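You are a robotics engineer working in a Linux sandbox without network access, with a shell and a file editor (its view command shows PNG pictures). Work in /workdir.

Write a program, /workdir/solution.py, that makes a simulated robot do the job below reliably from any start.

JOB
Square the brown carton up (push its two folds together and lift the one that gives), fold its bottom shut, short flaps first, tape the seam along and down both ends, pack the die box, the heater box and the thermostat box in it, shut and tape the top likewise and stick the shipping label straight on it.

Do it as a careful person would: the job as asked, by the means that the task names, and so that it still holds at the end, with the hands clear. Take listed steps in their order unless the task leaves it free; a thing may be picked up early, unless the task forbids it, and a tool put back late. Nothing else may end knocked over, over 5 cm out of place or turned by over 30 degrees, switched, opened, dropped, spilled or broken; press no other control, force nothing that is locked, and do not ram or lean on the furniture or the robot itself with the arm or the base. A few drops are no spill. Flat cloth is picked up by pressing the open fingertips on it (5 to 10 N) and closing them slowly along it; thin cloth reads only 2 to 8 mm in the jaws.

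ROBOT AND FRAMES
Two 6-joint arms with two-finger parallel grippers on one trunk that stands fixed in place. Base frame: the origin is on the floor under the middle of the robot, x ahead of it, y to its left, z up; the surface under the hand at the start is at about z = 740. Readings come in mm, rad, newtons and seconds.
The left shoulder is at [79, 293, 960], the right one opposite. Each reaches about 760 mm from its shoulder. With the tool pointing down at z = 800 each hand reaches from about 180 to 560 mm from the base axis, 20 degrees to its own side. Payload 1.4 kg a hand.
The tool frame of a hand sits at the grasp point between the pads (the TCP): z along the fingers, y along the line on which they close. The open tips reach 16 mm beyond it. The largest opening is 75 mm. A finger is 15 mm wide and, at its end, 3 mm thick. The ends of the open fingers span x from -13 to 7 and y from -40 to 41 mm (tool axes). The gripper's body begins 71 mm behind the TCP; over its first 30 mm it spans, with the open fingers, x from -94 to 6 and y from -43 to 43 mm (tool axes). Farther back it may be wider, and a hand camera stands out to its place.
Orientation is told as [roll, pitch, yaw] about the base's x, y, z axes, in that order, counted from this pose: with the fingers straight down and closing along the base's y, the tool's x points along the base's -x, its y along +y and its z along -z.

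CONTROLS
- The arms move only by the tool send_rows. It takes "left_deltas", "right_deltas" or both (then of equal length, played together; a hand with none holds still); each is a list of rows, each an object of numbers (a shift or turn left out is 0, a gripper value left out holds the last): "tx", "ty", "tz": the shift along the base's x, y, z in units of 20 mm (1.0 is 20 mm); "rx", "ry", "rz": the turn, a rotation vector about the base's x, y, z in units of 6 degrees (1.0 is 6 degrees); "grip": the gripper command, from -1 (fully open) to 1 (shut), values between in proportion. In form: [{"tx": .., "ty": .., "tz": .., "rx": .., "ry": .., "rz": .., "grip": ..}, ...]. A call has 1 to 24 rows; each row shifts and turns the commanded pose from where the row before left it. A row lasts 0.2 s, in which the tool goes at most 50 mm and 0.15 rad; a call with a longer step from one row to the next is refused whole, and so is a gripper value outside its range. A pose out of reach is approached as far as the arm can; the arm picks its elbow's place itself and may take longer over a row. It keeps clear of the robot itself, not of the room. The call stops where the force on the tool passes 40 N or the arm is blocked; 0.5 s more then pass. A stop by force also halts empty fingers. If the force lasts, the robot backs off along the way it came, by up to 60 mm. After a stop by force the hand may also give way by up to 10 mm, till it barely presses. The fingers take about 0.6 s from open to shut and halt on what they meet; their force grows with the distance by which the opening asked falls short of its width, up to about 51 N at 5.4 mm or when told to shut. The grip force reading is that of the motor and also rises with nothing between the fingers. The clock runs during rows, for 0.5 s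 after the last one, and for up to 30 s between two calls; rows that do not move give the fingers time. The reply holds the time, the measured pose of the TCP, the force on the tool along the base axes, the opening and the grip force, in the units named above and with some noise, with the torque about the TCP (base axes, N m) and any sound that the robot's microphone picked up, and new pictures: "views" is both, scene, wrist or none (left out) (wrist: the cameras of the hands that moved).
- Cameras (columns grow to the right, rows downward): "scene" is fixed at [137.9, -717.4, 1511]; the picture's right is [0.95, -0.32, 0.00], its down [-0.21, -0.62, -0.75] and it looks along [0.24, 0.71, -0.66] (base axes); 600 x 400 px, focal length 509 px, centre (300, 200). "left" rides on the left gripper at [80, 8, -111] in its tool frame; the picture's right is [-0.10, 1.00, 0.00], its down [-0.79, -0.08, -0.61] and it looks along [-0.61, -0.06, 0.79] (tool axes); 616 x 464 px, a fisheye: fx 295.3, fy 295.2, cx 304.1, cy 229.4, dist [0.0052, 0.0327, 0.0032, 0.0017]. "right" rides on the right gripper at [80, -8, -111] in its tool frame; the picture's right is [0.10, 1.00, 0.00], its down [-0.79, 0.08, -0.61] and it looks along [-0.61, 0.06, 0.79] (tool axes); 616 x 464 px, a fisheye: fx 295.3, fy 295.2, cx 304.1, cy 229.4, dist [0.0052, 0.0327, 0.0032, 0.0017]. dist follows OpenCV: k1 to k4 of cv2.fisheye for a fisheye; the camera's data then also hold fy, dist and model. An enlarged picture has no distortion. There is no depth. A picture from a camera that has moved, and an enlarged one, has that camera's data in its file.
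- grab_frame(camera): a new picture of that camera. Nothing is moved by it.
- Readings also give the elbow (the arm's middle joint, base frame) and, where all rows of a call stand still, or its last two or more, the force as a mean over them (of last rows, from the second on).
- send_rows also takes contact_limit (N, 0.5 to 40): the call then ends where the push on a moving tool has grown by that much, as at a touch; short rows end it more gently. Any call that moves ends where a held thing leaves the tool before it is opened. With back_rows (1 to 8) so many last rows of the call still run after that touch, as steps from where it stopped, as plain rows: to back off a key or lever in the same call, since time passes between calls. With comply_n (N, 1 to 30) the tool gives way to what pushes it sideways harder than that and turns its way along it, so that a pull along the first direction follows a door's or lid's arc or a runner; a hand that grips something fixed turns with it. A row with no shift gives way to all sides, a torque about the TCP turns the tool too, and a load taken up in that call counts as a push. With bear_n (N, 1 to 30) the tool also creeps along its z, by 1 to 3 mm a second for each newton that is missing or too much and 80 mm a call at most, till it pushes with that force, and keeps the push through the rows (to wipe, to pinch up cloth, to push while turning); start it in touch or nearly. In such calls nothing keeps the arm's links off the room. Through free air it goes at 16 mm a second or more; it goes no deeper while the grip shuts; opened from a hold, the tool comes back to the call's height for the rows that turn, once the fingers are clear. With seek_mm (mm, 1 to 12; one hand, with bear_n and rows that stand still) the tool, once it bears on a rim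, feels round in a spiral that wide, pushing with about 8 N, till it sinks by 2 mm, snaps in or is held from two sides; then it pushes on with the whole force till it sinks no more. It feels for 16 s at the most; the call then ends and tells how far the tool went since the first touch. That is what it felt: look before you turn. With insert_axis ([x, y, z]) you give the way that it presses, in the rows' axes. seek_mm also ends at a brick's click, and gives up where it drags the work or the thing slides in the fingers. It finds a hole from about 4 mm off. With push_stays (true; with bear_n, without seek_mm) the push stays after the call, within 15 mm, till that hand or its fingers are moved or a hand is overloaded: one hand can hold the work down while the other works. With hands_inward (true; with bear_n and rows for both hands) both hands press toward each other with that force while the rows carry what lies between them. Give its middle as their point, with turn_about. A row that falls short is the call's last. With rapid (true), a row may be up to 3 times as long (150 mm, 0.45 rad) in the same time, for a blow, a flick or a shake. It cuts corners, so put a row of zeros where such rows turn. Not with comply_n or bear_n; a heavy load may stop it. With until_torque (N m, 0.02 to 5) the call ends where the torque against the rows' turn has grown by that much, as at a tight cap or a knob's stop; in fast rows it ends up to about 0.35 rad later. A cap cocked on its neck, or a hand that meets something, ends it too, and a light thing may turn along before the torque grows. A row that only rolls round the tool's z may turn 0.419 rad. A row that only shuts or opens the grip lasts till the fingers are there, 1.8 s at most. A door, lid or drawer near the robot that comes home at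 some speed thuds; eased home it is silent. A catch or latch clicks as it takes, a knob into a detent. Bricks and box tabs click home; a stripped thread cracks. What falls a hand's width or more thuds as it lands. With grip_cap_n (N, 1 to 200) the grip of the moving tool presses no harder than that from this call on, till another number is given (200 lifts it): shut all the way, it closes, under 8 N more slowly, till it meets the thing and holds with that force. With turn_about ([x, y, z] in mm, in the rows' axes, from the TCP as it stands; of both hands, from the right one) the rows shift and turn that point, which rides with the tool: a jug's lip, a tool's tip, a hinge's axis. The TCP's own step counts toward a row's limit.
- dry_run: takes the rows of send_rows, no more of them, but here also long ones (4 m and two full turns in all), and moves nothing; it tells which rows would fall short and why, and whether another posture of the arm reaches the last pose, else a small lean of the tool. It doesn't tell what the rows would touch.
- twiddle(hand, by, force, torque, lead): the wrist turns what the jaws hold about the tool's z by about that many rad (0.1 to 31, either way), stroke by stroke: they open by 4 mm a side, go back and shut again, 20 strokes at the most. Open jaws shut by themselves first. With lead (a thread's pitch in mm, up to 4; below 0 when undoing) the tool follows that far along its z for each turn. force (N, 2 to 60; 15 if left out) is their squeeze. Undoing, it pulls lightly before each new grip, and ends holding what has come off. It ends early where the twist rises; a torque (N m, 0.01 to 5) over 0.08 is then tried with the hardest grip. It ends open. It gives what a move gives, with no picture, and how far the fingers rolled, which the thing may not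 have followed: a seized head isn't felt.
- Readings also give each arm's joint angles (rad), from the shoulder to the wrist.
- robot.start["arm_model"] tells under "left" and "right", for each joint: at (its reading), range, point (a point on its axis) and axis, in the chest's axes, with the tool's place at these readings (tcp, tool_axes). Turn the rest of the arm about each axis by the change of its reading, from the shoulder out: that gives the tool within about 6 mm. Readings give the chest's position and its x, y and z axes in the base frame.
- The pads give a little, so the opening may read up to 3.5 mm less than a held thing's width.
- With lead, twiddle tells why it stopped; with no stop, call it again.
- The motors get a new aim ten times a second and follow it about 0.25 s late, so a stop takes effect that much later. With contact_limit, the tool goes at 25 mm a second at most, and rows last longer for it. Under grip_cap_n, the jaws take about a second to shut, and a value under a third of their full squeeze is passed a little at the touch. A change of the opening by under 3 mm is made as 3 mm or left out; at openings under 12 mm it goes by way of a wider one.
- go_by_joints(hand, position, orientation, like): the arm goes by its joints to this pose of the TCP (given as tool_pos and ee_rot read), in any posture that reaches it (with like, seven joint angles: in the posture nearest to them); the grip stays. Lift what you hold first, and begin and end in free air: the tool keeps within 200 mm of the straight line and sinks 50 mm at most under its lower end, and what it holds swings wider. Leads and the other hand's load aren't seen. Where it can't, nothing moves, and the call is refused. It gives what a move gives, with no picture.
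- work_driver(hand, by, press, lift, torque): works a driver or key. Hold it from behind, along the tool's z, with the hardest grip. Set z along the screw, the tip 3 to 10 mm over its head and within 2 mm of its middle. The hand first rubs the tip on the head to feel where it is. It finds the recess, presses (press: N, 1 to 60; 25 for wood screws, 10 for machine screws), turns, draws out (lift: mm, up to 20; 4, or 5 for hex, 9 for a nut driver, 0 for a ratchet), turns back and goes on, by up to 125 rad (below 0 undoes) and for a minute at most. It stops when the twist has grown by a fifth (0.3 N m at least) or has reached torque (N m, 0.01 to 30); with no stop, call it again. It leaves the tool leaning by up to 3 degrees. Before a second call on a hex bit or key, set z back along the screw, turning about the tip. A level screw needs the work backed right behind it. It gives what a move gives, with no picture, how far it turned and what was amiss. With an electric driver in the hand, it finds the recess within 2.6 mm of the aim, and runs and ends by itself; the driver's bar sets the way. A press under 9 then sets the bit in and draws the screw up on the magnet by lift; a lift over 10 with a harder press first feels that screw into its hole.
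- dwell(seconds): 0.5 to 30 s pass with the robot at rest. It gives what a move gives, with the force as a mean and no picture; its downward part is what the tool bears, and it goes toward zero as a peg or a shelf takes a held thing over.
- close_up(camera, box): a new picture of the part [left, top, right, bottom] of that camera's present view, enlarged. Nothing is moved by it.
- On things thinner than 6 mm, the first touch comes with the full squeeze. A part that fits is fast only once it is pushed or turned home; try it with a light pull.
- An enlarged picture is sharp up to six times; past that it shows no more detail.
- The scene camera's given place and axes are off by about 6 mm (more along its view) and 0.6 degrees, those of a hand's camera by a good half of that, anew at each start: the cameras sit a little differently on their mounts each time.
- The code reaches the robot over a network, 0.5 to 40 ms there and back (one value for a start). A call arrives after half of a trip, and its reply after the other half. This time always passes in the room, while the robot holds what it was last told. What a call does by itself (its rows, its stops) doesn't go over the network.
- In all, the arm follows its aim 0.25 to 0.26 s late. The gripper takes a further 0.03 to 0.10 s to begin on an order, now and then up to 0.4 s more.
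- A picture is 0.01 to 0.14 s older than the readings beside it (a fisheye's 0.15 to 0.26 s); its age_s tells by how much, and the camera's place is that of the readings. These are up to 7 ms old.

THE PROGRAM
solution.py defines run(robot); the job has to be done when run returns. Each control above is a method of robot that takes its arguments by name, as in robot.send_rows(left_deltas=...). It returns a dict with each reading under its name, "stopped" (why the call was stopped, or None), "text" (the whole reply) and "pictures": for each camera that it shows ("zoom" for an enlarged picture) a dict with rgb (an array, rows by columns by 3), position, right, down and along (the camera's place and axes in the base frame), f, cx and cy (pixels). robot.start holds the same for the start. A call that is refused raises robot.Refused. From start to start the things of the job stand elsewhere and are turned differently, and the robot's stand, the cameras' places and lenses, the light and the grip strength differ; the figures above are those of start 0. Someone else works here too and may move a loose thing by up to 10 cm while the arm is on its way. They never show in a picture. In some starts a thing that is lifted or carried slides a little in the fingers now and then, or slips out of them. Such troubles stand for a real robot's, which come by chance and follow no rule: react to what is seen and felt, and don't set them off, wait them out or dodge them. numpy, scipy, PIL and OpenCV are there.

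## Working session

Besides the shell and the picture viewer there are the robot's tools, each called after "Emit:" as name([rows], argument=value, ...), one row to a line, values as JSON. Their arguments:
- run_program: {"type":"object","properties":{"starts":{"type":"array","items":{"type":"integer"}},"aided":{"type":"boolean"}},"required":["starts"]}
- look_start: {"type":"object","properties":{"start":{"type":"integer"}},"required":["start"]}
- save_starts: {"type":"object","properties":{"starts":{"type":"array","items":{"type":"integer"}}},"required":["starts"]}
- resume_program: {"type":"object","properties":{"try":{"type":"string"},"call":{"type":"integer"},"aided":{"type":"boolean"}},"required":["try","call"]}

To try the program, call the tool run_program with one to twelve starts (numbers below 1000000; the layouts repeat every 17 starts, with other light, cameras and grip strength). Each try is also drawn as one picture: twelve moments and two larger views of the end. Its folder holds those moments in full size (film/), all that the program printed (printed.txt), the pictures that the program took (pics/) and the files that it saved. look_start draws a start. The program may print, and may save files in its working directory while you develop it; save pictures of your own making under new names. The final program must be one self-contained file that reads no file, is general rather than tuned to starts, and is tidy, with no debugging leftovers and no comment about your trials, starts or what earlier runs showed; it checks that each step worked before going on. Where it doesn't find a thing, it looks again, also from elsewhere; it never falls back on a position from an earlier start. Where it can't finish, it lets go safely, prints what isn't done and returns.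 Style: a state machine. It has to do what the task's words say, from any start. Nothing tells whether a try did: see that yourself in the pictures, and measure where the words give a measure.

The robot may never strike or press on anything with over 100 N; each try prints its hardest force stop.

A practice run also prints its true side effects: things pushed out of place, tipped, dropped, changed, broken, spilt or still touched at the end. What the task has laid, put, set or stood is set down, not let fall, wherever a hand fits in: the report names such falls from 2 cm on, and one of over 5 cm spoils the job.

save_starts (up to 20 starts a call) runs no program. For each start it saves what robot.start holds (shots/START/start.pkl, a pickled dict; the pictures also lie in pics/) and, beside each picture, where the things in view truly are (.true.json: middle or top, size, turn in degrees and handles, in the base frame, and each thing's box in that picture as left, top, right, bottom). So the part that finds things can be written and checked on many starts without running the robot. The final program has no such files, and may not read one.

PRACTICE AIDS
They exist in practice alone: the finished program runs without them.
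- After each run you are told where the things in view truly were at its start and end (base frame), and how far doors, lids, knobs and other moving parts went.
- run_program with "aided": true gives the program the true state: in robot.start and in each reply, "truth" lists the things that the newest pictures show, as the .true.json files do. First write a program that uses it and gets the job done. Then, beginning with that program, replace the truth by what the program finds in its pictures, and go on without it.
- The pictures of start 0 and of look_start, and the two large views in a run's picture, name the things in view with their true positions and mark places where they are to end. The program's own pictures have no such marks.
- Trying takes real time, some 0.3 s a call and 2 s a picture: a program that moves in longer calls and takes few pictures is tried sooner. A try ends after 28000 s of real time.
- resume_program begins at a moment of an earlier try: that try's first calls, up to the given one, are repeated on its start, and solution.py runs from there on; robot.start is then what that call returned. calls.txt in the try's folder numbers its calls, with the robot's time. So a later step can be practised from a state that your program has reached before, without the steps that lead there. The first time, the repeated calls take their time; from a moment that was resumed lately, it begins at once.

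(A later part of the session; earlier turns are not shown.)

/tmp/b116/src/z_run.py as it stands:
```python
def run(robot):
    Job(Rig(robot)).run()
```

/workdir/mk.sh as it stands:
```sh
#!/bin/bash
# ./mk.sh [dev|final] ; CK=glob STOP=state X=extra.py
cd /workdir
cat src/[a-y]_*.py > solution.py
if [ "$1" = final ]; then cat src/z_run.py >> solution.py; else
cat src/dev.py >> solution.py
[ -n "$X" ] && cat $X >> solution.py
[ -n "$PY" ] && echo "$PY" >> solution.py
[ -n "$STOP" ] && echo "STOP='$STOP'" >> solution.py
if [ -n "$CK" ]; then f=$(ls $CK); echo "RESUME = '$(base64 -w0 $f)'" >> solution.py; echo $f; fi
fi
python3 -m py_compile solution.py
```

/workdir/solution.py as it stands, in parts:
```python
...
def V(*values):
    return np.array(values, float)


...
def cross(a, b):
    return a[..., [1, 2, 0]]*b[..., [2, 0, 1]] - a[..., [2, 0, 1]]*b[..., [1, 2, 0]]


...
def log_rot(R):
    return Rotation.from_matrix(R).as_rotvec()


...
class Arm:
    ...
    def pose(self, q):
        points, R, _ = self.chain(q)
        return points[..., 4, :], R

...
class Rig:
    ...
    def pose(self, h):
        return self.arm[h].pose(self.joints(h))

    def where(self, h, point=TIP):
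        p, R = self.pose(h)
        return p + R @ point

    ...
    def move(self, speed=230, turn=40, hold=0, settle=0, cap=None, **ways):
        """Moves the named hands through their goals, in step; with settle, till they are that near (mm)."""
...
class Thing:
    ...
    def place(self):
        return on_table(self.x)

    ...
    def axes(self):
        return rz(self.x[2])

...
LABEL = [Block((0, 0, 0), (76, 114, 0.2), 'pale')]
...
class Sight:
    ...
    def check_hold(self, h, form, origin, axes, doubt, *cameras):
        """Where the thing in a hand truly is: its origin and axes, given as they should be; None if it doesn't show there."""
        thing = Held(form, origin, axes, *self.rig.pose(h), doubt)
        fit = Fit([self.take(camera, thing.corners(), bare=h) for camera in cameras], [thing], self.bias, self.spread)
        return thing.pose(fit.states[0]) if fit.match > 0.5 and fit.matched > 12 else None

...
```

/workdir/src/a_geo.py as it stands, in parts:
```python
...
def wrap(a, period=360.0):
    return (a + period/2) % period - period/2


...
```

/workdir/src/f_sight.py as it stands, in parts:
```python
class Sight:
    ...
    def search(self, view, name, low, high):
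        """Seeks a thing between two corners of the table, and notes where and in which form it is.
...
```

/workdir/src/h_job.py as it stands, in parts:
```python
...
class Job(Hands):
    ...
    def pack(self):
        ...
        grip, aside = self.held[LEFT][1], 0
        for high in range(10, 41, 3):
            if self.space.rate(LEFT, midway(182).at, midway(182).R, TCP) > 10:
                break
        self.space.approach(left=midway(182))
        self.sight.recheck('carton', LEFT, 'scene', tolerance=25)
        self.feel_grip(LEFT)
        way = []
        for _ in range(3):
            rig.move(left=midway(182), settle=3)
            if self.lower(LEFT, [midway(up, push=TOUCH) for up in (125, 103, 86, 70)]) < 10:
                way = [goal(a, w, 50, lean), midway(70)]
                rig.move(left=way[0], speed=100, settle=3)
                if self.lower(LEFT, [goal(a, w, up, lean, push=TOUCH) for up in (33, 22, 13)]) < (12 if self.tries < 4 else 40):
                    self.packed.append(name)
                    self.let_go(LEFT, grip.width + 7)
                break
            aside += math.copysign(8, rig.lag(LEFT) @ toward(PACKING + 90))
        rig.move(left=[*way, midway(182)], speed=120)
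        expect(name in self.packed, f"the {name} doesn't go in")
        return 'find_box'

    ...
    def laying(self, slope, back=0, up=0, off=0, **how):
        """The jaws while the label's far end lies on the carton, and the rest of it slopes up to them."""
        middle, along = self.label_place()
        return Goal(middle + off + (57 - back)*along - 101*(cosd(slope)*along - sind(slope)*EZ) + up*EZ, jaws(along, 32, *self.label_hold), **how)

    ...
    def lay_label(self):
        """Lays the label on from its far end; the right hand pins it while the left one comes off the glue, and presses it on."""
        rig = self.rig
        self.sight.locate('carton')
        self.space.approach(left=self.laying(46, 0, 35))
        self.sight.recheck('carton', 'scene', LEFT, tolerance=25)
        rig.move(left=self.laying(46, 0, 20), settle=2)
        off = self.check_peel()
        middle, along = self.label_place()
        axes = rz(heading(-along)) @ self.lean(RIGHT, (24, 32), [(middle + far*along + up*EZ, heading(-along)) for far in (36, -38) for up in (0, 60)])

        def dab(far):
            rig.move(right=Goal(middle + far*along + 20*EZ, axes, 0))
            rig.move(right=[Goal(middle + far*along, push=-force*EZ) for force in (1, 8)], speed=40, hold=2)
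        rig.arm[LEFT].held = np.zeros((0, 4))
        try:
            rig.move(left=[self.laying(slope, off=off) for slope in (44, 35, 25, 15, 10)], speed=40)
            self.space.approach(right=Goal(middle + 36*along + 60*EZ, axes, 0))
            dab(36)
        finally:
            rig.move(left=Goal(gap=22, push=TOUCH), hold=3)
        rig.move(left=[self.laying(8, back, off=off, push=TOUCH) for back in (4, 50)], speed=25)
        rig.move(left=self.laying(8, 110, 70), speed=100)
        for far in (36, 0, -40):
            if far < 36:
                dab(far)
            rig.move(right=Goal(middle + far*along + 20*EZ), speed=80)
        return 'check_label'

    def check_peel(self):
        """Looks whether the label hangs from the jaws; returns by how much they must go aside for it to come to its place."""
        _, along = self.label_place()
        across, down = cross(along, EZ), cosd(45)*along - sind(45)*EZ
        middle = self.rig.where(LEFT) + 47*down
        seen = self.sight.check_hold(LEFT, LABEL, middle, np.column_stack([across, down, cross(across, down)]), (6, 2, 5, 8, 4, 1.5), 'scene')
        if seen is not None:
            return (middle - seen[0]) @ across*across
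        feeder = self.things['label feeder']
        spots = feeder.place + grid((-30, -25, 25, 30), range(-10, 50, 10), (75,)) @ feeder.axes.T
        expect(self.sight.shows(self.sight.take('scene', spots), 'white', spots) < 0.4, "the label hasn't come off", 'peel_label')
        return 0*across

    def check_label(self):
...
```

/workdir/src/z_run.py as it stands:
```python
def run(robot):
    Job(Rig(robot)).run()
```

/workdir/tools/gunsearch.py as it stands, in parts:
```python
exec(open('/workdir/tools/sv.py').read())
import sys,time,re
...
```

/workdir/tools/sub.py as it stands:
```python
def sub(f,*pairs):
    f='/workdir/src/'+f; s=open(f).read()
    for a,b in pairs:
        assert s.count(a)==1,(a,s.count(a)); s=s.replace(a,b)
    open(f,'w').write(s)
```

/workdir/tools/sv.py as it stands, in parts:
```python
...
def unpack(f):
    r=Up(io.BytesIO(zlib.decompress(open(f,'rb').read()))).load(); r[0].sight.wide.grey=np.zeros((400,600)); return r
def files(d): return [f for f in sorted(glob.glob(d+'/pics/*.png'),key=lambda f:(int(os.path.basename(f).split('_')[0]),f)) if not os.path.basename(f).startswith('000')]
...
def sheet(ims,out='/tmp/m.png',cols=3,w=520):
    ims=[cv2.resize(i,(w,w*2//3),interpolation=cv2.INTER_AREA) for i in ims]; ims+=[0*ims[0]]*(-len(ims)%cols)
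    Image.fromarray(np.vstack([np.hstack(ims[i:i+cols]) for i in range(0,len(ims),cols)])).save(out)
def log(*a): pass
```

View /tmp/m.png

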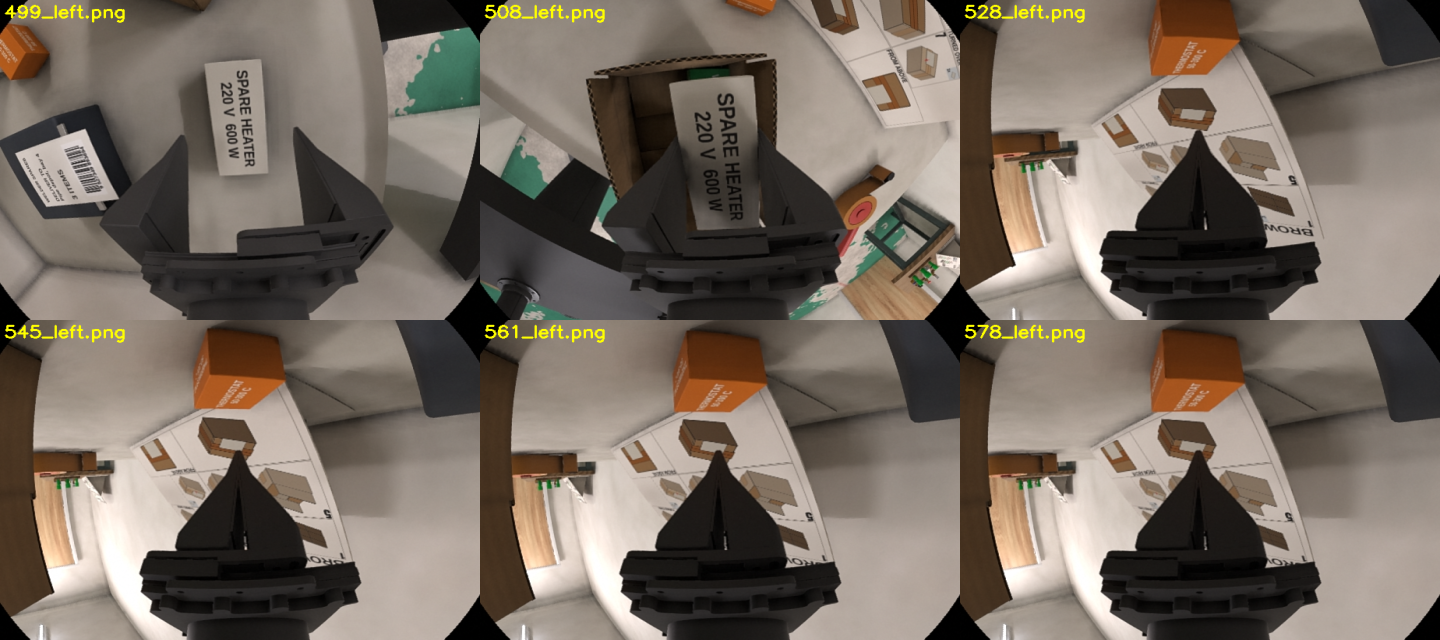

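```bash
cd /workdir; python - <<'E'
exec(open('/workdir/tools/sv.py').read())
F=files('runs/118_start64')[-12:]
ims=[]
for f in F:
    im=np.array(Image.open(f).convert('RGB')).copy(); cv2.putText(im,os.path.basename(f),(5,25),0,0.8,(255,255,0),2); ims.append(im)
sheet(ims,w=480)
E
grep -h -E "MEASURE" runs/11[0456]_*/log.txt | cut -c1-170 | awk '{print}' | head -40; grep -n -E "HOLD label|RECHECK label" runs/115_start47/log.txt runs/110_start*/log.txt | cut -c1-220
```

```text
   MEASURE [ 362.7 -131.2  -67.8] [ 362.2 -138.9  -69.4] m1.00 s1.00 n60 ([367.0, -142.0, 846.0], -160.0, 0)
   MEASURE [ 364.2 -131.2  -67.4] [ 361.9 -132.8  -70. ] m1.00 s1.00 n53 ([365.0, -134.0, 845.0], -160.0, 0)
   MEASURE [ 394.6 -126.9  -89.6] [ 393.4 -132.7  -88.5] m1.00 s1.00 n50 ([395.0, -131.0, 845.0], -179.0, 0)
   MEASURE [ 360.6 -119.2  -87.7] [ 358.9 -121.8  -87.4] m1.00 s1.00 n64 ([357.0, -118.0, 845.0], -178.0, 0)
   MEASURE [ 364.4 -125.   -90.2] [ 364.8 -132.6  -90.2] m1.00 s1.00 n50 ([366.0, -132.0, 845.0], 180.0, 0)
   MEASURE [ 390.9 -124.4  -90. ] [ 387.6 -129.7  -93.5] m1.00 s1.00 n70 ([388.0, -127.0, 845.0], 176.0, 0)
   MEASURE [ 376.9 -121.6  -89.9] [ 371.9 -131.4  -93. ] m1.00 s1.00 n48 ([374.0, -133.0, 845.0], 176.0, 0)
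   MEASURE [ 364.  -123.2  -90. ] [ 365.5 -128.2  -90.9] m1.00 s1.00 n50 ([367.0, -127.0, 845.0], 179.0, 0)
   MEASURE [ 363.5 -132.6  -66.1] [ 359.6 -131.6  -67.7] m1.00 s1.00 n52 ([360.0, -139.0, 845.0], -158.0, 0)
   MEASURE [ 380.6 -139.5  -51.1] [ 383.6 -141.8  -52.4] m1.00 s1.00 n66 ([382.0, -137.0, 845.0], -143.0, 0)
   MEASURE [ 361.8 -131.1  -67. ] [ 363.3 -135.3  -67.7] m1.00 s1.00 n54 ([367.0, -137.0, 845.0], -158.0, 0)
   MEASURE [ 392.1 -131.9  -66. ] [ 396.6 -135.9  -66.1] m1.00 s1.00 n52 ([394.0, -133.0, 845.0], -157.0, 0)
   MEASURE [ 362.9 -126.2  -89.2] [ 363.4 -130.8  -91.4] m1.00 s1.00 n57 ([365.0, -130.0, 845.0], 179.0, 0)
   MEASURE [ 392.5 -123.6  -90.2] [ 391.5 -130.9  -90.5] m1.00 s1.00 n49 ([395.0, -128.0, 845.0], 180.0, 0)
   MEASURE [ 364.9 -131.4  -67.2] [ 364.4 -136.5  -68.4] m1.00 s1.00 n45 ([366.0, -140.0, 845.0], -158.0, 0)
   MEASURE [ 361.6 -131.5  -66. ] [ 362.6 -134.7  -66.7] m1.00 s1.00 n54 ([366.0, -131.0, 845.0], -156.0, 0)
   MEASURE [ 360.7 -131.7  -66.5] [ 362.4 -139.6  -67.3] m1.00 s1.00 n47 ([361.0, -136.0, 845.0], -158.0, 0)
   MEASURE [ 391.  -123.2  -89.9] [ 392.3 -131.1  -89.6] m1.00 s1.00 n52 ([395.0, -131.0, 845.0], 179.0, 0)
   MEASURE [ 361.8 -133.4  -65.9] [ 360.4 -134.6  -66.2] m1.00 s1.00 n71 ([361.0, -135.0, 845.0], -156.0, 0)
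   MEASURE [ 379.  -141.8  -51.3] [ 382.4 -143.2  -50.9] m1.00 s1.00 n67 ([382.0, -139.0, 845.0], -141.0, 0)
   MEASURE [ 378.6 -131.8  -66.2] [ 381.4 -138.1  -67.7] m1.00 s1.00 n66 ([381.0, -135.0, 845.0], -158.0, 0)
   MEASURE [ 347.6 -133.7  -64.8] [ 348.5 -139.9  -65.7] m1.00 s1.00 n55 ([351.0, -138.0, 845.0], -156.0, 0)
   MEASURE [ 392.9 -123.   -88.4] [ 393.9 -128.4  -88. ] m1.00 s1.00 n51 ([397.0, -125.0, 845.0], -178.0, 0)
   MEASURE [ 378.1 -123.3  -89.9] [ 373.4 -133.2  -92.8] m1.00 s1.00 n48 ([373.0, -127.0, 845.0], 177.0, 0)
   MEASURE [ 362.7 -133.9  -66.3] [ 364.  -132.9  -67.1] m1.00 s1.00 n51 ([365.0, -134.0, 845.0], -157.0, 0)
   MEASURE [ 365.  -130.3  -69.1] [ 366.2 -135.3  -70.2] m1.00 s1.00 n55 ([369.0, -136.0, 845.0], -161.0, 0)
   MEASURE [ 391.9 -130.9  -68.1] [ 391.7 -133.1  -68. ] m1.00 s1.00 n54 ([392.0, -129.0, 846.0], -158.0, 0)
runs/115_start47/log.txt:953:   RECHECK label feeder x=[685. 130. -99.] err=[-8.   4.7  0.5] m0.89 s0.94 n217
runs/115_start47/log.txt:971:   HOLD label [-1.5 -4.5  2.2][ 3.7 -0.7  0.4] m1.00 s0.89 n62 None
runs/110_start22/log.txt:996:   RECHECK label feeder x=[ 456.  195. -101.] err=[-6.2  4.6  0.2] m0.83 s0.92 n218
runs/110_start22/log.txt:1015:   HOLD label [ 3.2  1.1 -0.1][-0.9 -0.5  0.3] m1.00 s0.86 n71 None
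runs/110_start26/log.txt:973:   RECHECK label feeder x=[ 465.   99. -102.] err=[-3.3  2.   0.4] m0.70 s0.96 n184
runs/110_start26/log.txt:989:   HOLD label [-1.8  2.6 -2.6][-2.7 -1.3  0.4] m1.00 s0.88 n59 None
runs/110_start30/log.txt:1064:   RECHECK label feeder x=[ 690.  125. -100.] err=[-2.7 -0.1 -0.3] m0.98 s0.93 n219
runs/110_start30/log.txt:1082:   HOLD label [-4.4 -3.8  2. ][ 3.3 -1.5  0.3] m1.00 s0.93 n65 None
runs/110_start31/log.txt:966:   RECHECK label feeder x=[ 520.  190. -103.] err=[ 0.3 -2.8  0.2] m0.96 s0.93 n249
runs/110_start31/log.txt:986:   HOLD label [ 3.7 -2.4 -0.3][ 2.4 -1.   0.7] m1.00 s0.83 n71 None
runs/110_start34/log.txt:1123:   RECHECK label feeder x=[ 516.  126. -104.] err=[-1.2 -0.6  0.5] m0.83 s0.94 n198
runs/110_start34/log.txt:1142:   HOLD label [-3.  -2.1 -0.6][ 2.  -0.9 -0.3] m1.00 s0.83 n54 None
runs/110_start35/log.txt:971:   RECHECK label feeder x=[506. 265. -96.] err=[-3.1 -0.8  0.2] m0.90 s0.95 n240
runs/110_start35/log.txt:988:   HOLD label [ 6.1 -2.4  1.2][2.1 3.  0.2] m1.00 s0.92 n82 None
runs/110_start36/log.txt:1020:   RECHECK label feeder x=[ 456.  332. -115.] err=[-7.1  1.8  0.7] m0.85 s0.93 n233
runs/110_start36/log.txt:1037:   HOLD label None m0.28 s0.81 n14 None
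runs/110_start36/log.txt:1052:   RECHECK label feeder x=[ 459.  331. -116.] err=[-6.5  2.1  0.4] m0.85 s0.98 n241
runs/110_start36/log.txt:1067:   HOLD label [ 7.  -0.3 -2.4][0.4 2.8 0.1] m1.00 s0.90 n52 None
```

View /tmp/m.png

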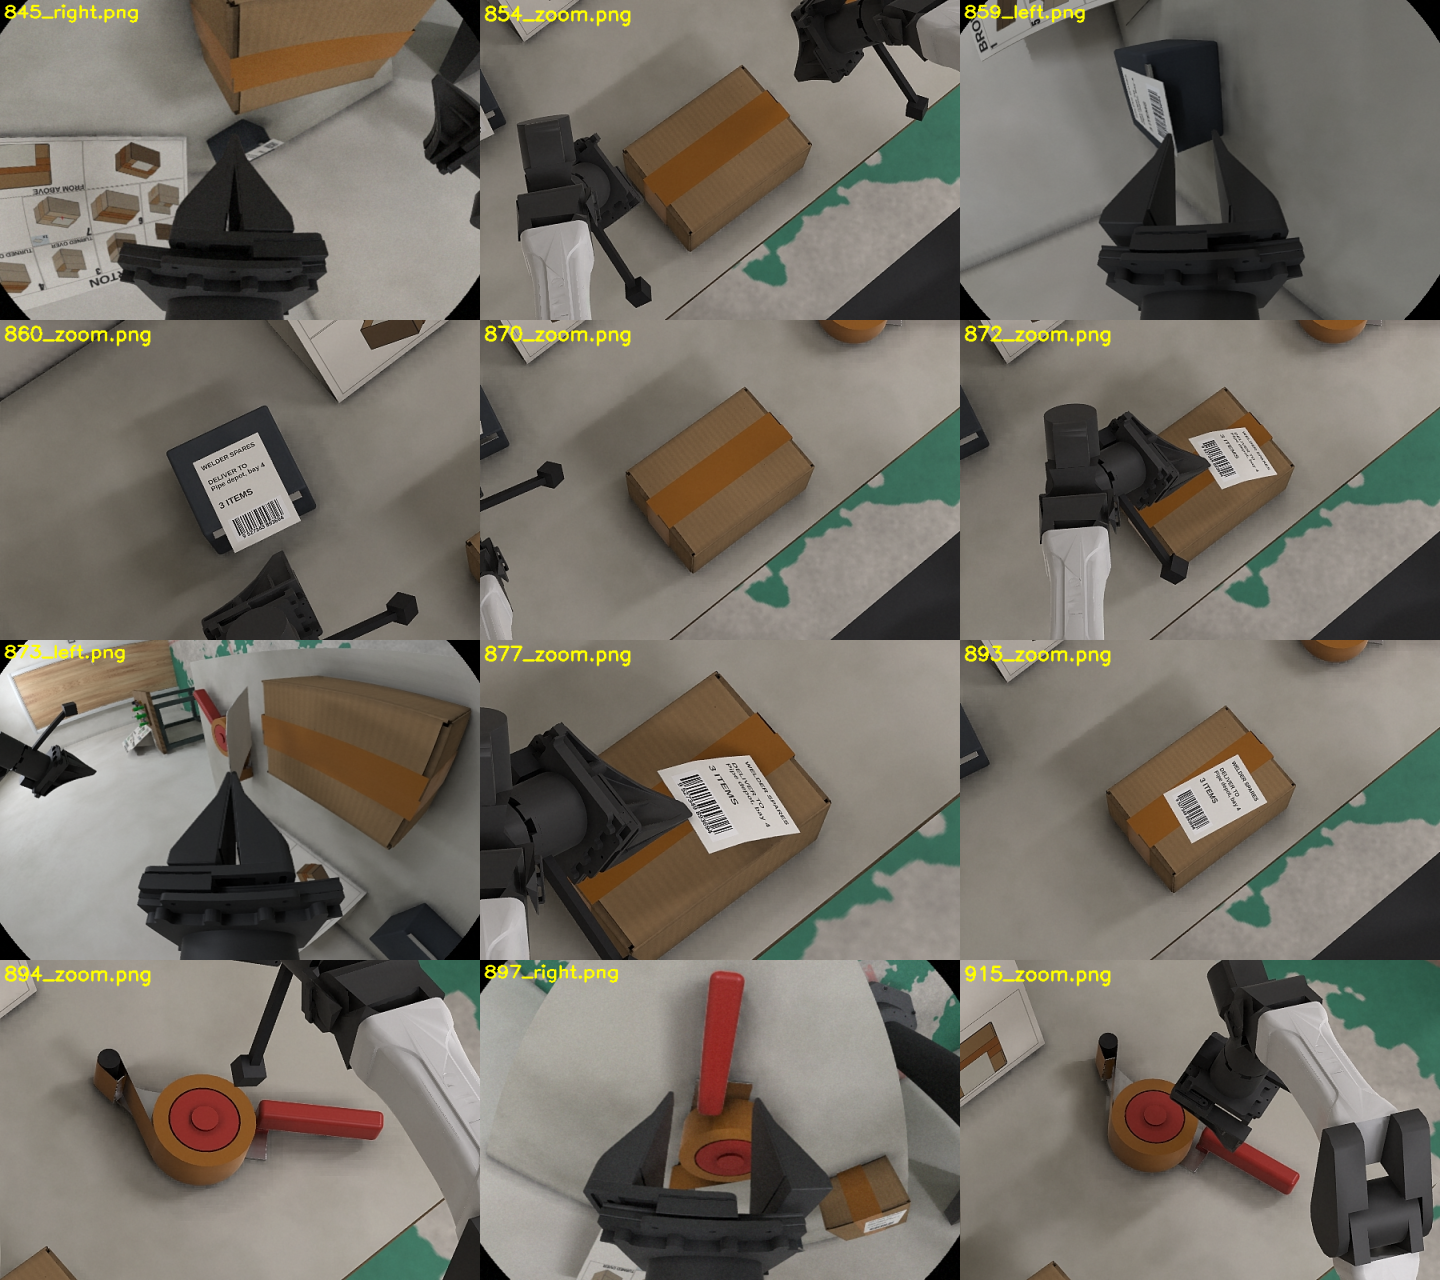

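```bash
cd /workdir; cat > tools/labstat.py <<'E'
exec(open('/workdir/tools/sv.py').read())
import re,sys
for d in sorted(sum([glob.glob('runs/'+p+'_start*') for p in sys.argv[1:]],[])):
    try: L=open(d+'/log.txt').read().split('\n')
    except: continue
    M=[i for i,l in enumerate(L) if 'MEASURE' in l]
    if not M: continue
    H=[i for i,l in enumerate(L) if 'HOLD label' in l]
    job,_=unpack(sorted(glob.glob(d+'/ck_*lay_label.pkl'))[-1])
    n=lambda s:[float(v) for v in re.findall(r'-?\d+\.?\d*',s)]
    m=n(L[M[-1]].split('MEASURE')[1]); h=n(L[H[-1]].split('label')[1])
    C=[l for l in L[:M[-1]] if 'LOCATE carton' in l][-1]; ce=n(C.split('err=')[1])[2] if '?' not in C else 0
    true=wrap(m[-2]+90-(m[2]-ce),180)
    r=lambda l:re.search(r'\| l .*? r(\d+)',l).group(1) if re.search(r'\| l .*? r(\d+)',l) else ''
    P=[l for l in L[:H[-1]] if 'peel_label' in l and '|' in l and 'clamp' not in l and 'make_way' not in l]
    print(d[5:].ljust(12),'hold',[int(v) for v in job.label_hold],'feeder',job.things['label feeder'].x.round(),'yaw %.0f'%m[2],'HOLD',h[3:6],'seen %.1f true %.1f'%(m[5]-m[2],true),'r peel',[r(l) for l in P[-4:]],'lay',[r(l) for l in L[H[-1]-2:H[-1]+2] if r(l)])
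E
python tools/labstat.py '11[04567]' '10[5-9]'
```

```text
109_start19  hold [-1, -24] feeder [ 455.  334. -115.] yaw -89 HOLD [1.4, 4.5, 0.0] seen -4.5 true -4.3 r peel ['1', '0', '5', '1'] lay ['0', '1']
109_start24  hold [-1, 0] feeder [ 490.  193. -114.] yaw -89 HOLD [1.3, -0.3, 0.6] seen -0.3 true -0.6 r peel ['0', '0', '3', '1'] lay ['0', '1']
109_start29  hold [1, 0] feeder [507. 242. -90.] yaw -67 HOLD [-2.6, 0.1, -0.1] seen -0.6 true -0.7 r peel ['0', '0', '3', '1'] lay ['0', '1']
109_start32  hold [1, 0] feeder [480. 170. -89.] yaw -66 HOLD [-2.8, -0.5, 0.1] seen -0.8 true -1.0 r peel ['0', '0', '3', '2'] lay ['0', '0']
109_start33  hold [1, 0] feeder [450. 162. -82.] yaw -67 HOLD [1.4, 1.2, 0.5] seen -0.4 true 0.1 r peel ['1', '0', '4', '2'] lay ['0', '1']
110_start22  hold [1, 12] feeder [ 456.  195. -101.] yaw -68 HOLD [-0.9, -0.5, 0.3] seen -1.6 true -2.2 r peel ['0', '0', '4', '1'] lay ['0', '1']
110_start26  hold [1, 0] feeder [ 465.   99. -102.] yaw -67 HOLD [-2.7, -1.3, 0.4] seen -2.6 true -2.9 r peel ['1', '1', '4', '2'] lay ['0', '1']
110_start30  hold [-1, 0] feeder [ 690.  125. -100.] yaw -90 HOLD [3.3, -1.5, 0.3] seen 1.1 true 0.6 r peel ['0', '0', '4', '1'] lay ['0', '1']
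110_start31  hold [-1, 12] feeder [ 520.  190. -103.] yaw -88 HOLD [2.4, -1.0, 0.7] seen 0.3 true -0.3 r peel ['0', '0', '3', '1'] lay ['0', '0']
110_start34  hold [-1, 0] feeder [ 516.  126. -104.] yaw -90 HOLD [2.0, -0.9, -0.3] seen 0.0 true 0.2 r peel ['0', '0', '4', '0'] lay ['1', '1']
110_start35  hold [-1, 0] feeder [506. 265. -96.] yaw -90 HOLD [2.1, 3.0, 0.2] seen -3.5 true -4.0 r peel ['0', '0', '4', '0'] lay ['0', '1']
110_start36  hold [-1, -24] feeder [ 459.  331. -116.] yaw -90 HOLD [0.4, 2.8, 0.1] seen -3.1 true -3.4 r peel ['0', '0', '5', '1'] lay ['0', '1']
114_start17  hold [-1, 0] feeder [ 516.  126. -103.] yaw -90 HOLD [2.8, -0.8, 0.5] seen -0.9 true -1.0 r peel ['0', '0', '4', '1'] lay ['0', '1']
114_start37  hold [1, 0] feeder [493. 162. -89.] yaw -66 HOLD [-3.0, -1.8, 1.4] seen -1.6 true -1.9 r peel ['0', '0', '2', '1'] lay ['0', '1']
114_start38  hold [1, -12] feeder [517. 138. -75.] yaw -51 HOLD [-2.2, -0.6, 0.6] seen -1.3 true -1.9 r peel ['1', '0', '3', '2'] lay ['0', '1']
114_start39  hold [1, 12] feeder [ 457.  192. -101.] yaw -67 HOLD [-1.5, -0.5, -0.2] seen -0.7 true -0.8 r peel ['0', '0', '4', '2'] lay ['0', '1']
114_start40  hold [1, 0] feeder [573. 272. -53.] yaw -66 HOLD [0.4, 0.4, -0.1] seen -0.1 true -1.0 r peel ['0', '0', '3', '2'] lay ['0', '0']
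114_start41  hold [-1, 0] feeder [ 493.  194. -114.] yaw -89 HOLD [1.8, 1.9, 0.2] seen -2.2 true -1.8 r peel ['0', '0', '2', '0'] lay ['0', '1']
114_start42  hold [-1, 0] feeder [584. 183. -90.] yaw -90 HOLD [2.8, -0.7, 0.5] seen -0.3 true 0.0 r peel ['0', '0', '4', '1'] lay ['0', '1']
114_start43  hold [1, 0] feeder [ 467.  104. -101.] yaw -67 HOLD [-2.6, -0.6, 1.2] seen -1.2 true -0.9 r peel ['0', '0', '3', '0'] lay ['0', '1']
115_start44  hold [1, -12] feeder [511. 160. -62.] yaw -66 HOLD [-2.3, -0.7, 0.2] seen -0.7 true 0.0 r peel ['0', '0', '3', '2'] lay ['0', '1']
115_start45  hold [1, 0] feeder [461. 194. -90.] yaw -66 HOLD [-1.2, -0.0, 0.4] seen -0.8 true -1.5 r peel ['1', '1', '3', '1'] lay ['1', '1']
115_start47  hold [-1, 0] feeder [685. 130. -99.] yaw -90 HOLD [3.7, -0.7, 0.4] seen 0.3 true -1.1 r peel ['0', '0', '3', '1'] lay ['0', '0']
115_start49  hold [1, 0] feeder [481. 168. -89.] yaw -66 HOLD [-1.6, 0.2, -0.0] seen -0.3 true -0.1 r peel ['1', '0', '3', '1'] lay ['0', '0']
115_start55  hold [1, -12] feeder [516. 139. -75.] yaw -51 HOLD [-2.7, 0.6, 0.7] seen 0.4 true 0.3 r peel ['0', '1', '3', '2'] lay ['1', '1']
116_start46  hold [1, 0] feeder [509. 245. -90.] yaw -66 HOLD [-1.5, -0.8, 0.4] seen -1.5 true -1.8 r peel ['0', '0', '4', '2'] lay ['1', '0']
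116_start50  hold [1, 0] feeder [449. 161. -81.] yaw -65 HOLD [-2.5, -0.2, 0.1] seen -0.9 true -0.8 r peel ['1', '1', '3', '2'] lay ['0', '0']
116_start52  hold [-1, 0] feeder [506. 264. -97.] yaw -88 HOLD [2.9, -1.0, 0.3] seen 0.4 true 0.4 r peel ['0', '0', '4', '1'] lay ['0', '0']
116_start53  hold [-1, -24] feeder [ 460.  323. -116.] yaw -90 HOLD [1.3, 2.5, -0.0] seen -2.9 true -2.7 r peel ['0', '1', '5', '1'] lay ['0', '1']
116_start54  hold [1, 0] feeder [492. 154. -90.] yaw -66 HOLD [0.2, -0.2, 0.8] seen -0.8 true -0.7 r peel ['0', '0', '3', '0'] lay ['1', '0']
116_start56  hold [1, 12] feeder [ 457.  192. -100.] yaw -69 HOLD [-2.8, -0.7, -0.2] seen -1.1 true -1.7 r peel ['0', '0', '4', '1'] lay ['0', '1']
116_start57  hold [1, 0] feeder [574. 270. -53.] yaw -68 HOLD [-3.5, 0.1, -0.1] seen 0.1 true 0.1 r peel ['0', '0', '3', '3'] lay ['0', '0']
117_start48  hold [-1, 12] feeder [ 519.  190. -103.] yaw -89 HOLD [2.3, -0.4, 0.9] seen 0.4 true 0.6 r peel ['0', '0', '3', '1'] lay ['0', '1']
```

```bash
cd /workdir; python - <<'E'
exec(open('tools/sub.py').read())
sub('h_job.py',('''        rig.move(left=self.laying(46, 0, 20), settle=2)
        off = self.check_peel()
''','''        for _ in range(3):
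            rig.move(left=self.laying(46, 0, 20), settle=2)
            off, skew = self.check_peel()
            self.label_hold = self.label_hold - V(0, skew)
            if abs(skew) < 1.5:
                break
'''),('''        """Looks whether the label hangs from the jaws; returns by how much they must go aside for it to come to its place."""
''','''        """Looks whether the label hangs from the jaws; returns how far they must go aside for it, and how askew it is in them."""
'''),('''        middle = self.rig.where(LEFT) + 47*down
        seen = self.sight.check_hold(LEFT, LABEL, middle, np.column_stack([across, down, cross(across, down)]), (6, 2, 5, 8, 4, 1.5), 'scene')
        if seen is not None:
            return (middle - seen[0]) @ across*across
''','''        middle, axes = self.rig.where(LEFT) + 47*down, np.column_stack([across, down, cross(across, down)])
        seen = self.sight.check_hold(LEFT, LABEL, middle, axes, (6, 2, 5, 8, 5, 1.5), 'scene')
        if seen is not None:
            return (middle - seen[0]) @ across*across, math.degrees(log_rot(seen[1] @ axes.T) @ self.rig.pose(LEFT)[1][:, 1])
'''),('''        return 0*across
''','''        return 0*across, 0
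'''))
s=open('src/z_run.py').read(); open('src/z_run.py','w').write('\n\n'+s)
E
PY="MAXT=8; SNAP=('drag:',)" ./mk.sh; grep -c . solution.py
```

```text
2153
```

Emit:
run_program(starts=[59,64], aided=true)

```text
start 59: the program ran to its end; ended at 927 s after 603 calls; force stops 0; side effects: none; picture: runs/119_start59/film.png
truly, at the start (base frame, mm): brown carton middle [412.0, -149.0, 742.0], turned -93.0 degrees; die box middle [450.0, 51.0, 760.0], turned 145.0 degrees; brown carton inside top [367.0, -146.0, 813.0], turned -93.0 degrees; heater box middle [411.0, 180.0, 758.0], turned 82.0 degrees; thermostat box middle [645.0, 18.0, 759.0], turned 116.0 degrees; shipping label middle [587.0, 185.0, 815.0], turned -90.0 degrees; brown carton left bottom flap middle [331.0, -114.0, 748.0], turned to 0.0 degrees (shut 90.0, open 0.0); brown carton front bottom flap middle [326.0, -144.0, 742.0], turned to 0.0 degrees (shut 90.0, open 0.0); brown carton left wall middle [413.0, -119.0, 748.0], turned to 2.0 degrees (shut 90.0, open 0.0); brown carton back bottom flap middle [317.0, -284.0, 751.0], turned to 0.0 degrees (shut 90.0, open 0.0); brown carton back wall middle [404.0, -289.0, 751.0], turned to 178.0 degrees (shut 90.0, open 0.0); brown carton left top flap middle [496.0, -124.0, 748.0], turned to 0.0 degrees (shut 90.0, open 0.0); brown carton front top flap middle [498.0, -154.0, 742.0], turned to 0.0 degrees (shut 90.0, open 0.0); brown carton back top flap middle [490.0, -294.0, 751.0], turned to 0.0 degrees (shut 90.0, open 0.0); label feeder middle [613.0, 185.0, 777.0], turned -90.0 degrees
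truly, at the end (base frame, mm): brown carton middle [346.0, -15.0, 793.0], turned 48.0 degrees; die box middle [462.0, -58.0, 767.0], turned 47.0 degrees; brown carton inside top [399.0, -63.0, 748.0], turned 48.0 degrees; heater box middle [417.0, -24.0, 765.0], turned -132.0 degrees; thermostat box middle [546.0, 85.0, 763.0], turned 89.0 degrees; shipping label middle [586.0, 185.0, 815.0], turned -90.0 degrees; red tape gun middle [535.0, -557.0, 769.0], turned 28.0 degrees; brown carton front top flap middle [347.0, -15.0, 879.0], turned to -0.0 degrees (shut 90.0, open 0.0); brown carton right top flap middle [469.0, 14.0, 875.0], turned to 1.1 degrees (shut 90.0, open 0.0); brown carton right wall middle [469.0, 14.0, 793.0], turned to 87.9 degrees (shut 90.0, open 0.0); brown carton front bottom flap middle [373.0, -39.0, 742.0], turned to 90.0 degrees (shut 90.0, open 0.0); brown carton right bottom flap middle [446.0, -13.0, 746.0], turned to 89.7 degrees (shut 90.0, open 0.0); label feeder middle [612.0, 185.0, 777.0], turned -90.0 degrees; brown carton left top flap middle [334.0, -137.0, 875.0], turned to 0.3 degrees (shut 90.0, open 0.0); brown carton back top flap middle [456.0, -108.0, 879.0], turned to 0.5 degrees (shut 90.0, open 0.0); brown carton left wall middle [333.0, -137.0, 793.0], turned to 87.9 degrees (shut 90.0, open 0.0)
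truly, parts that move: brown carton left bottom flap turns from 90 (shut) to 0 (open) degrees: 0 at the start, 0 to 142.1 on the way, 89.7 at the end; brown carton front bottom flap turns from 90 (shut) to 0 (open) degrees: 0 at the start, -0.1 to 90.4 on the way, 90 at the end; brown carton left wall turns from 90 (shut) to 0 (open) degrees: 2 at the start, 2 to 135 on the way, 87.9 at the end; brown carton back bottom flap turns from 90 (shut) to 0 (open) degrees: 0 at the start, -0.2 to 90.3 on the way, 89.7 at the end; brown carton back wall turns from 90 (shut) to 0 (open) degrees: 178 at the start, 45 to 178 on the way, 92.1 at the end; brown carton left top flap turns from 90 (shut) to 0 (open) degrees: 0 at the start, 0 to 0.3 on the way, 0.3 at the end; brown carton front top flap turns from 90 (shut) to 0 (open) degrees: 0 at the start, -1.8 to 2.3 on the way, -0 at the end; brown carton back top flap turns from 90 (shut) to 0 (open) degrees: 0 at the start, 0 to 5.5 on the way, 0.5 at the end
ready box: the thermostat box isn't in the fingers
ready box: the thermostat box isn't in the fingers
ready box: the thermostat box isn't in the fingers
ready box: the thermostat box is no longer where it was
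ready box: the thermostat box isn't in the fingers
Not done: pack the boxes, shut the top, tape the top, stick the label on straight
calls 603 t 927

start 64: the program ran to its end; ended at 625 s after 352 calls; force stops 0; side effects: sc gun is still touched; picture: runs/119_start64/film.png
truly, at the start (base frame, mm): brown carton middle [409.0, -108.0, 742.0], turned -75.0 degrees; die box middle [382.0, 92.0, 760.0], turned -169.0 degrees; brown carton inside top [366.0, -120.0, 813.0], turned -75.0 degrees; heater box middle [477.0, 218.0, 758.0], turned 117.0 degrees; thermostat box middle [521.0, 88.0, 759.0], turned -83.0 degrees; shipping label middle [693.0, 125.0, 815.0], turned -100.0 degrees; brown carton front bottom flap middle [326.0, -130.0, 742.0], turned to 0.0 degrees (shut 90.0, open 0.0); brown carton left bottom flap middle [322.0, -100.0, 748.0], turned to 0.0 degrees (shut 90.0, open 0.0); brown carton left wall middle [402.0, -79.0, 748.0], turned to 2.0 degrees (shut 90.0, open 0.0); brown carton back bottom flap middle [362.0, -265.0, 751.0], turned to 0.0 degrees (shut 90.0, open 0.0); brown carton back wall middle [445.0, -243.0, 751.0], turned to 178.0 degrees (shut 90.0, open 0.0); brown carton left top flap middle [481.0, -58.0, 748.0], turned to 0.0 degrees (shut 90.0, open 0.0); brown carton front top flap middle [493.0, -86.0, 742.0], turned to 0.0 degrees (shut 90.0, open 0.0); brown carton back top flap middle [529.0, -221.0, 751.0], turned to 0.0 degrees (shut 90.0, open 0.0); red tape gun middle [535.0, -479.0, 769.0], turned 17.0 degrees; label feeder middle [719.0, 121.0, 777.0], turned -100.0 degrees
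truly, at the end (base frame, mm): brown carton middle [282.0, -84.0, 861.0], turned -56.0 degrees; die box middle [363.0, 239.0, 760.0], turned 104.0 degrees; brown carton inside top [341.0, -43.0, 906.0], turned -56.0 degrees; heater box middle [477.0, 218.0, 758.0], turned 117.0 degrees; thermostat box middle [545.0, 298.0, 759.0], turned 75.0 degrees; shipping label middle [693.0, 125.0, 815.0], turned -100.0 degrees; red tape gun middle [496.0, -272.0, 961.0], turned 139.0 degrees; brown carton right wall middle [400.0, -130.0, 861.0], turned to 87.8 degrees (shut 90.0, open 0.0); brown carton right bottom flap middle [381.0, -99.0, 909.0], turned to 88.4 degrees (shut 90.0, open 0.0); leaflet middle [853.0, -227.0, 873.0], turned -87.0 degrees; brown carton back bottom flap middle [381.0, -22.0, 935.0], turned to 49.8 degrees (shut 90.0, open 0.0); brown carton front bottom flap middle [305.0, -68.0, 934.0], turned to 53.0 degrees (shut 90.0, open 0.0); brown carton back wall middle [403.0, -7.0, 861.0], turned to 92.2 degrees (shut 90.0, open 0.0); brown carton back top flap middle [403.0, -8.0, 775.0], turned to 1.4 degrees (shut 90.0, open 0.0); brown carton left bottom flap middle [304.0, 9.0, 909.0], turned to 88.5 degrees (shut 90.0, open 0.0); brown carton left wall middle [285.0, 39.0, 861.0], turned to 87.8 degrees (shut 90.0, open 0.0)
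truly, parts that move: brown carton front bottom flap turns from 90 (shut) to 0 (open) degrees: 0 at the start, 0 to 90.4 on the way, 53 at the end; brown carton left bottom flap turns from 90 (shut) to 0 (open) degrees: 0 at the start, 0 to 140.8 on the way, 88.5 at the end; brown carton left wall turns from 90 (shut) to 0 (open) degrees: 2 at the start, 2 to 135 on the way, 87.8 at the end; brown carton back bottom flap turns from 90 (shut) to 0 (open) degrees: 0 at the start, -1.5 to 90.4 on the way, 49.8 at the end; brown carton back wall turns from 90 (shut) to 0 (open) degrees: 178 at the start, 45 to 178 on the way, 92.2 at the end; brown carton left top flap turns from 90 (shut) to 0 (open) degrees: 0 at the start, 0 to 0 on the way, -0 at the end; brown carton front top flap turns from 90 (shut) to 0 (open) degrees: 0 at the start, -5 to 1.1 on the way, -0.5 at the end; brown carton back top flap turns from 90 (shut) to 0 (open) degrees: 0 at the start, 0 to 7.5 on the way, 1.4 at the end
make room: the left hand was stopped: stopped in row 3 (left hand): the held thing left the tool; the commanded pose is now the measured one
make room: the left hand was stopped: stopped in row 1 (left hand): the held thing left the tool; the commanded pose is now the measured one
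tape end: the right hand was stopped: stopped in row 15 (right hand): the held thing left the tool; the commanded pose is now the measured one
ready gun: no free way for the right arm
ready gun: no free way for the right arm
ready gun: no free way for the right arm
ready gun: no free way for the right arm
ready gun: no free way for the right arm
Not done: tape the bottom, pack the boxes, shut the top, tape the top, stick the label on straight, put the tape gun back
calls 352 t 625
```

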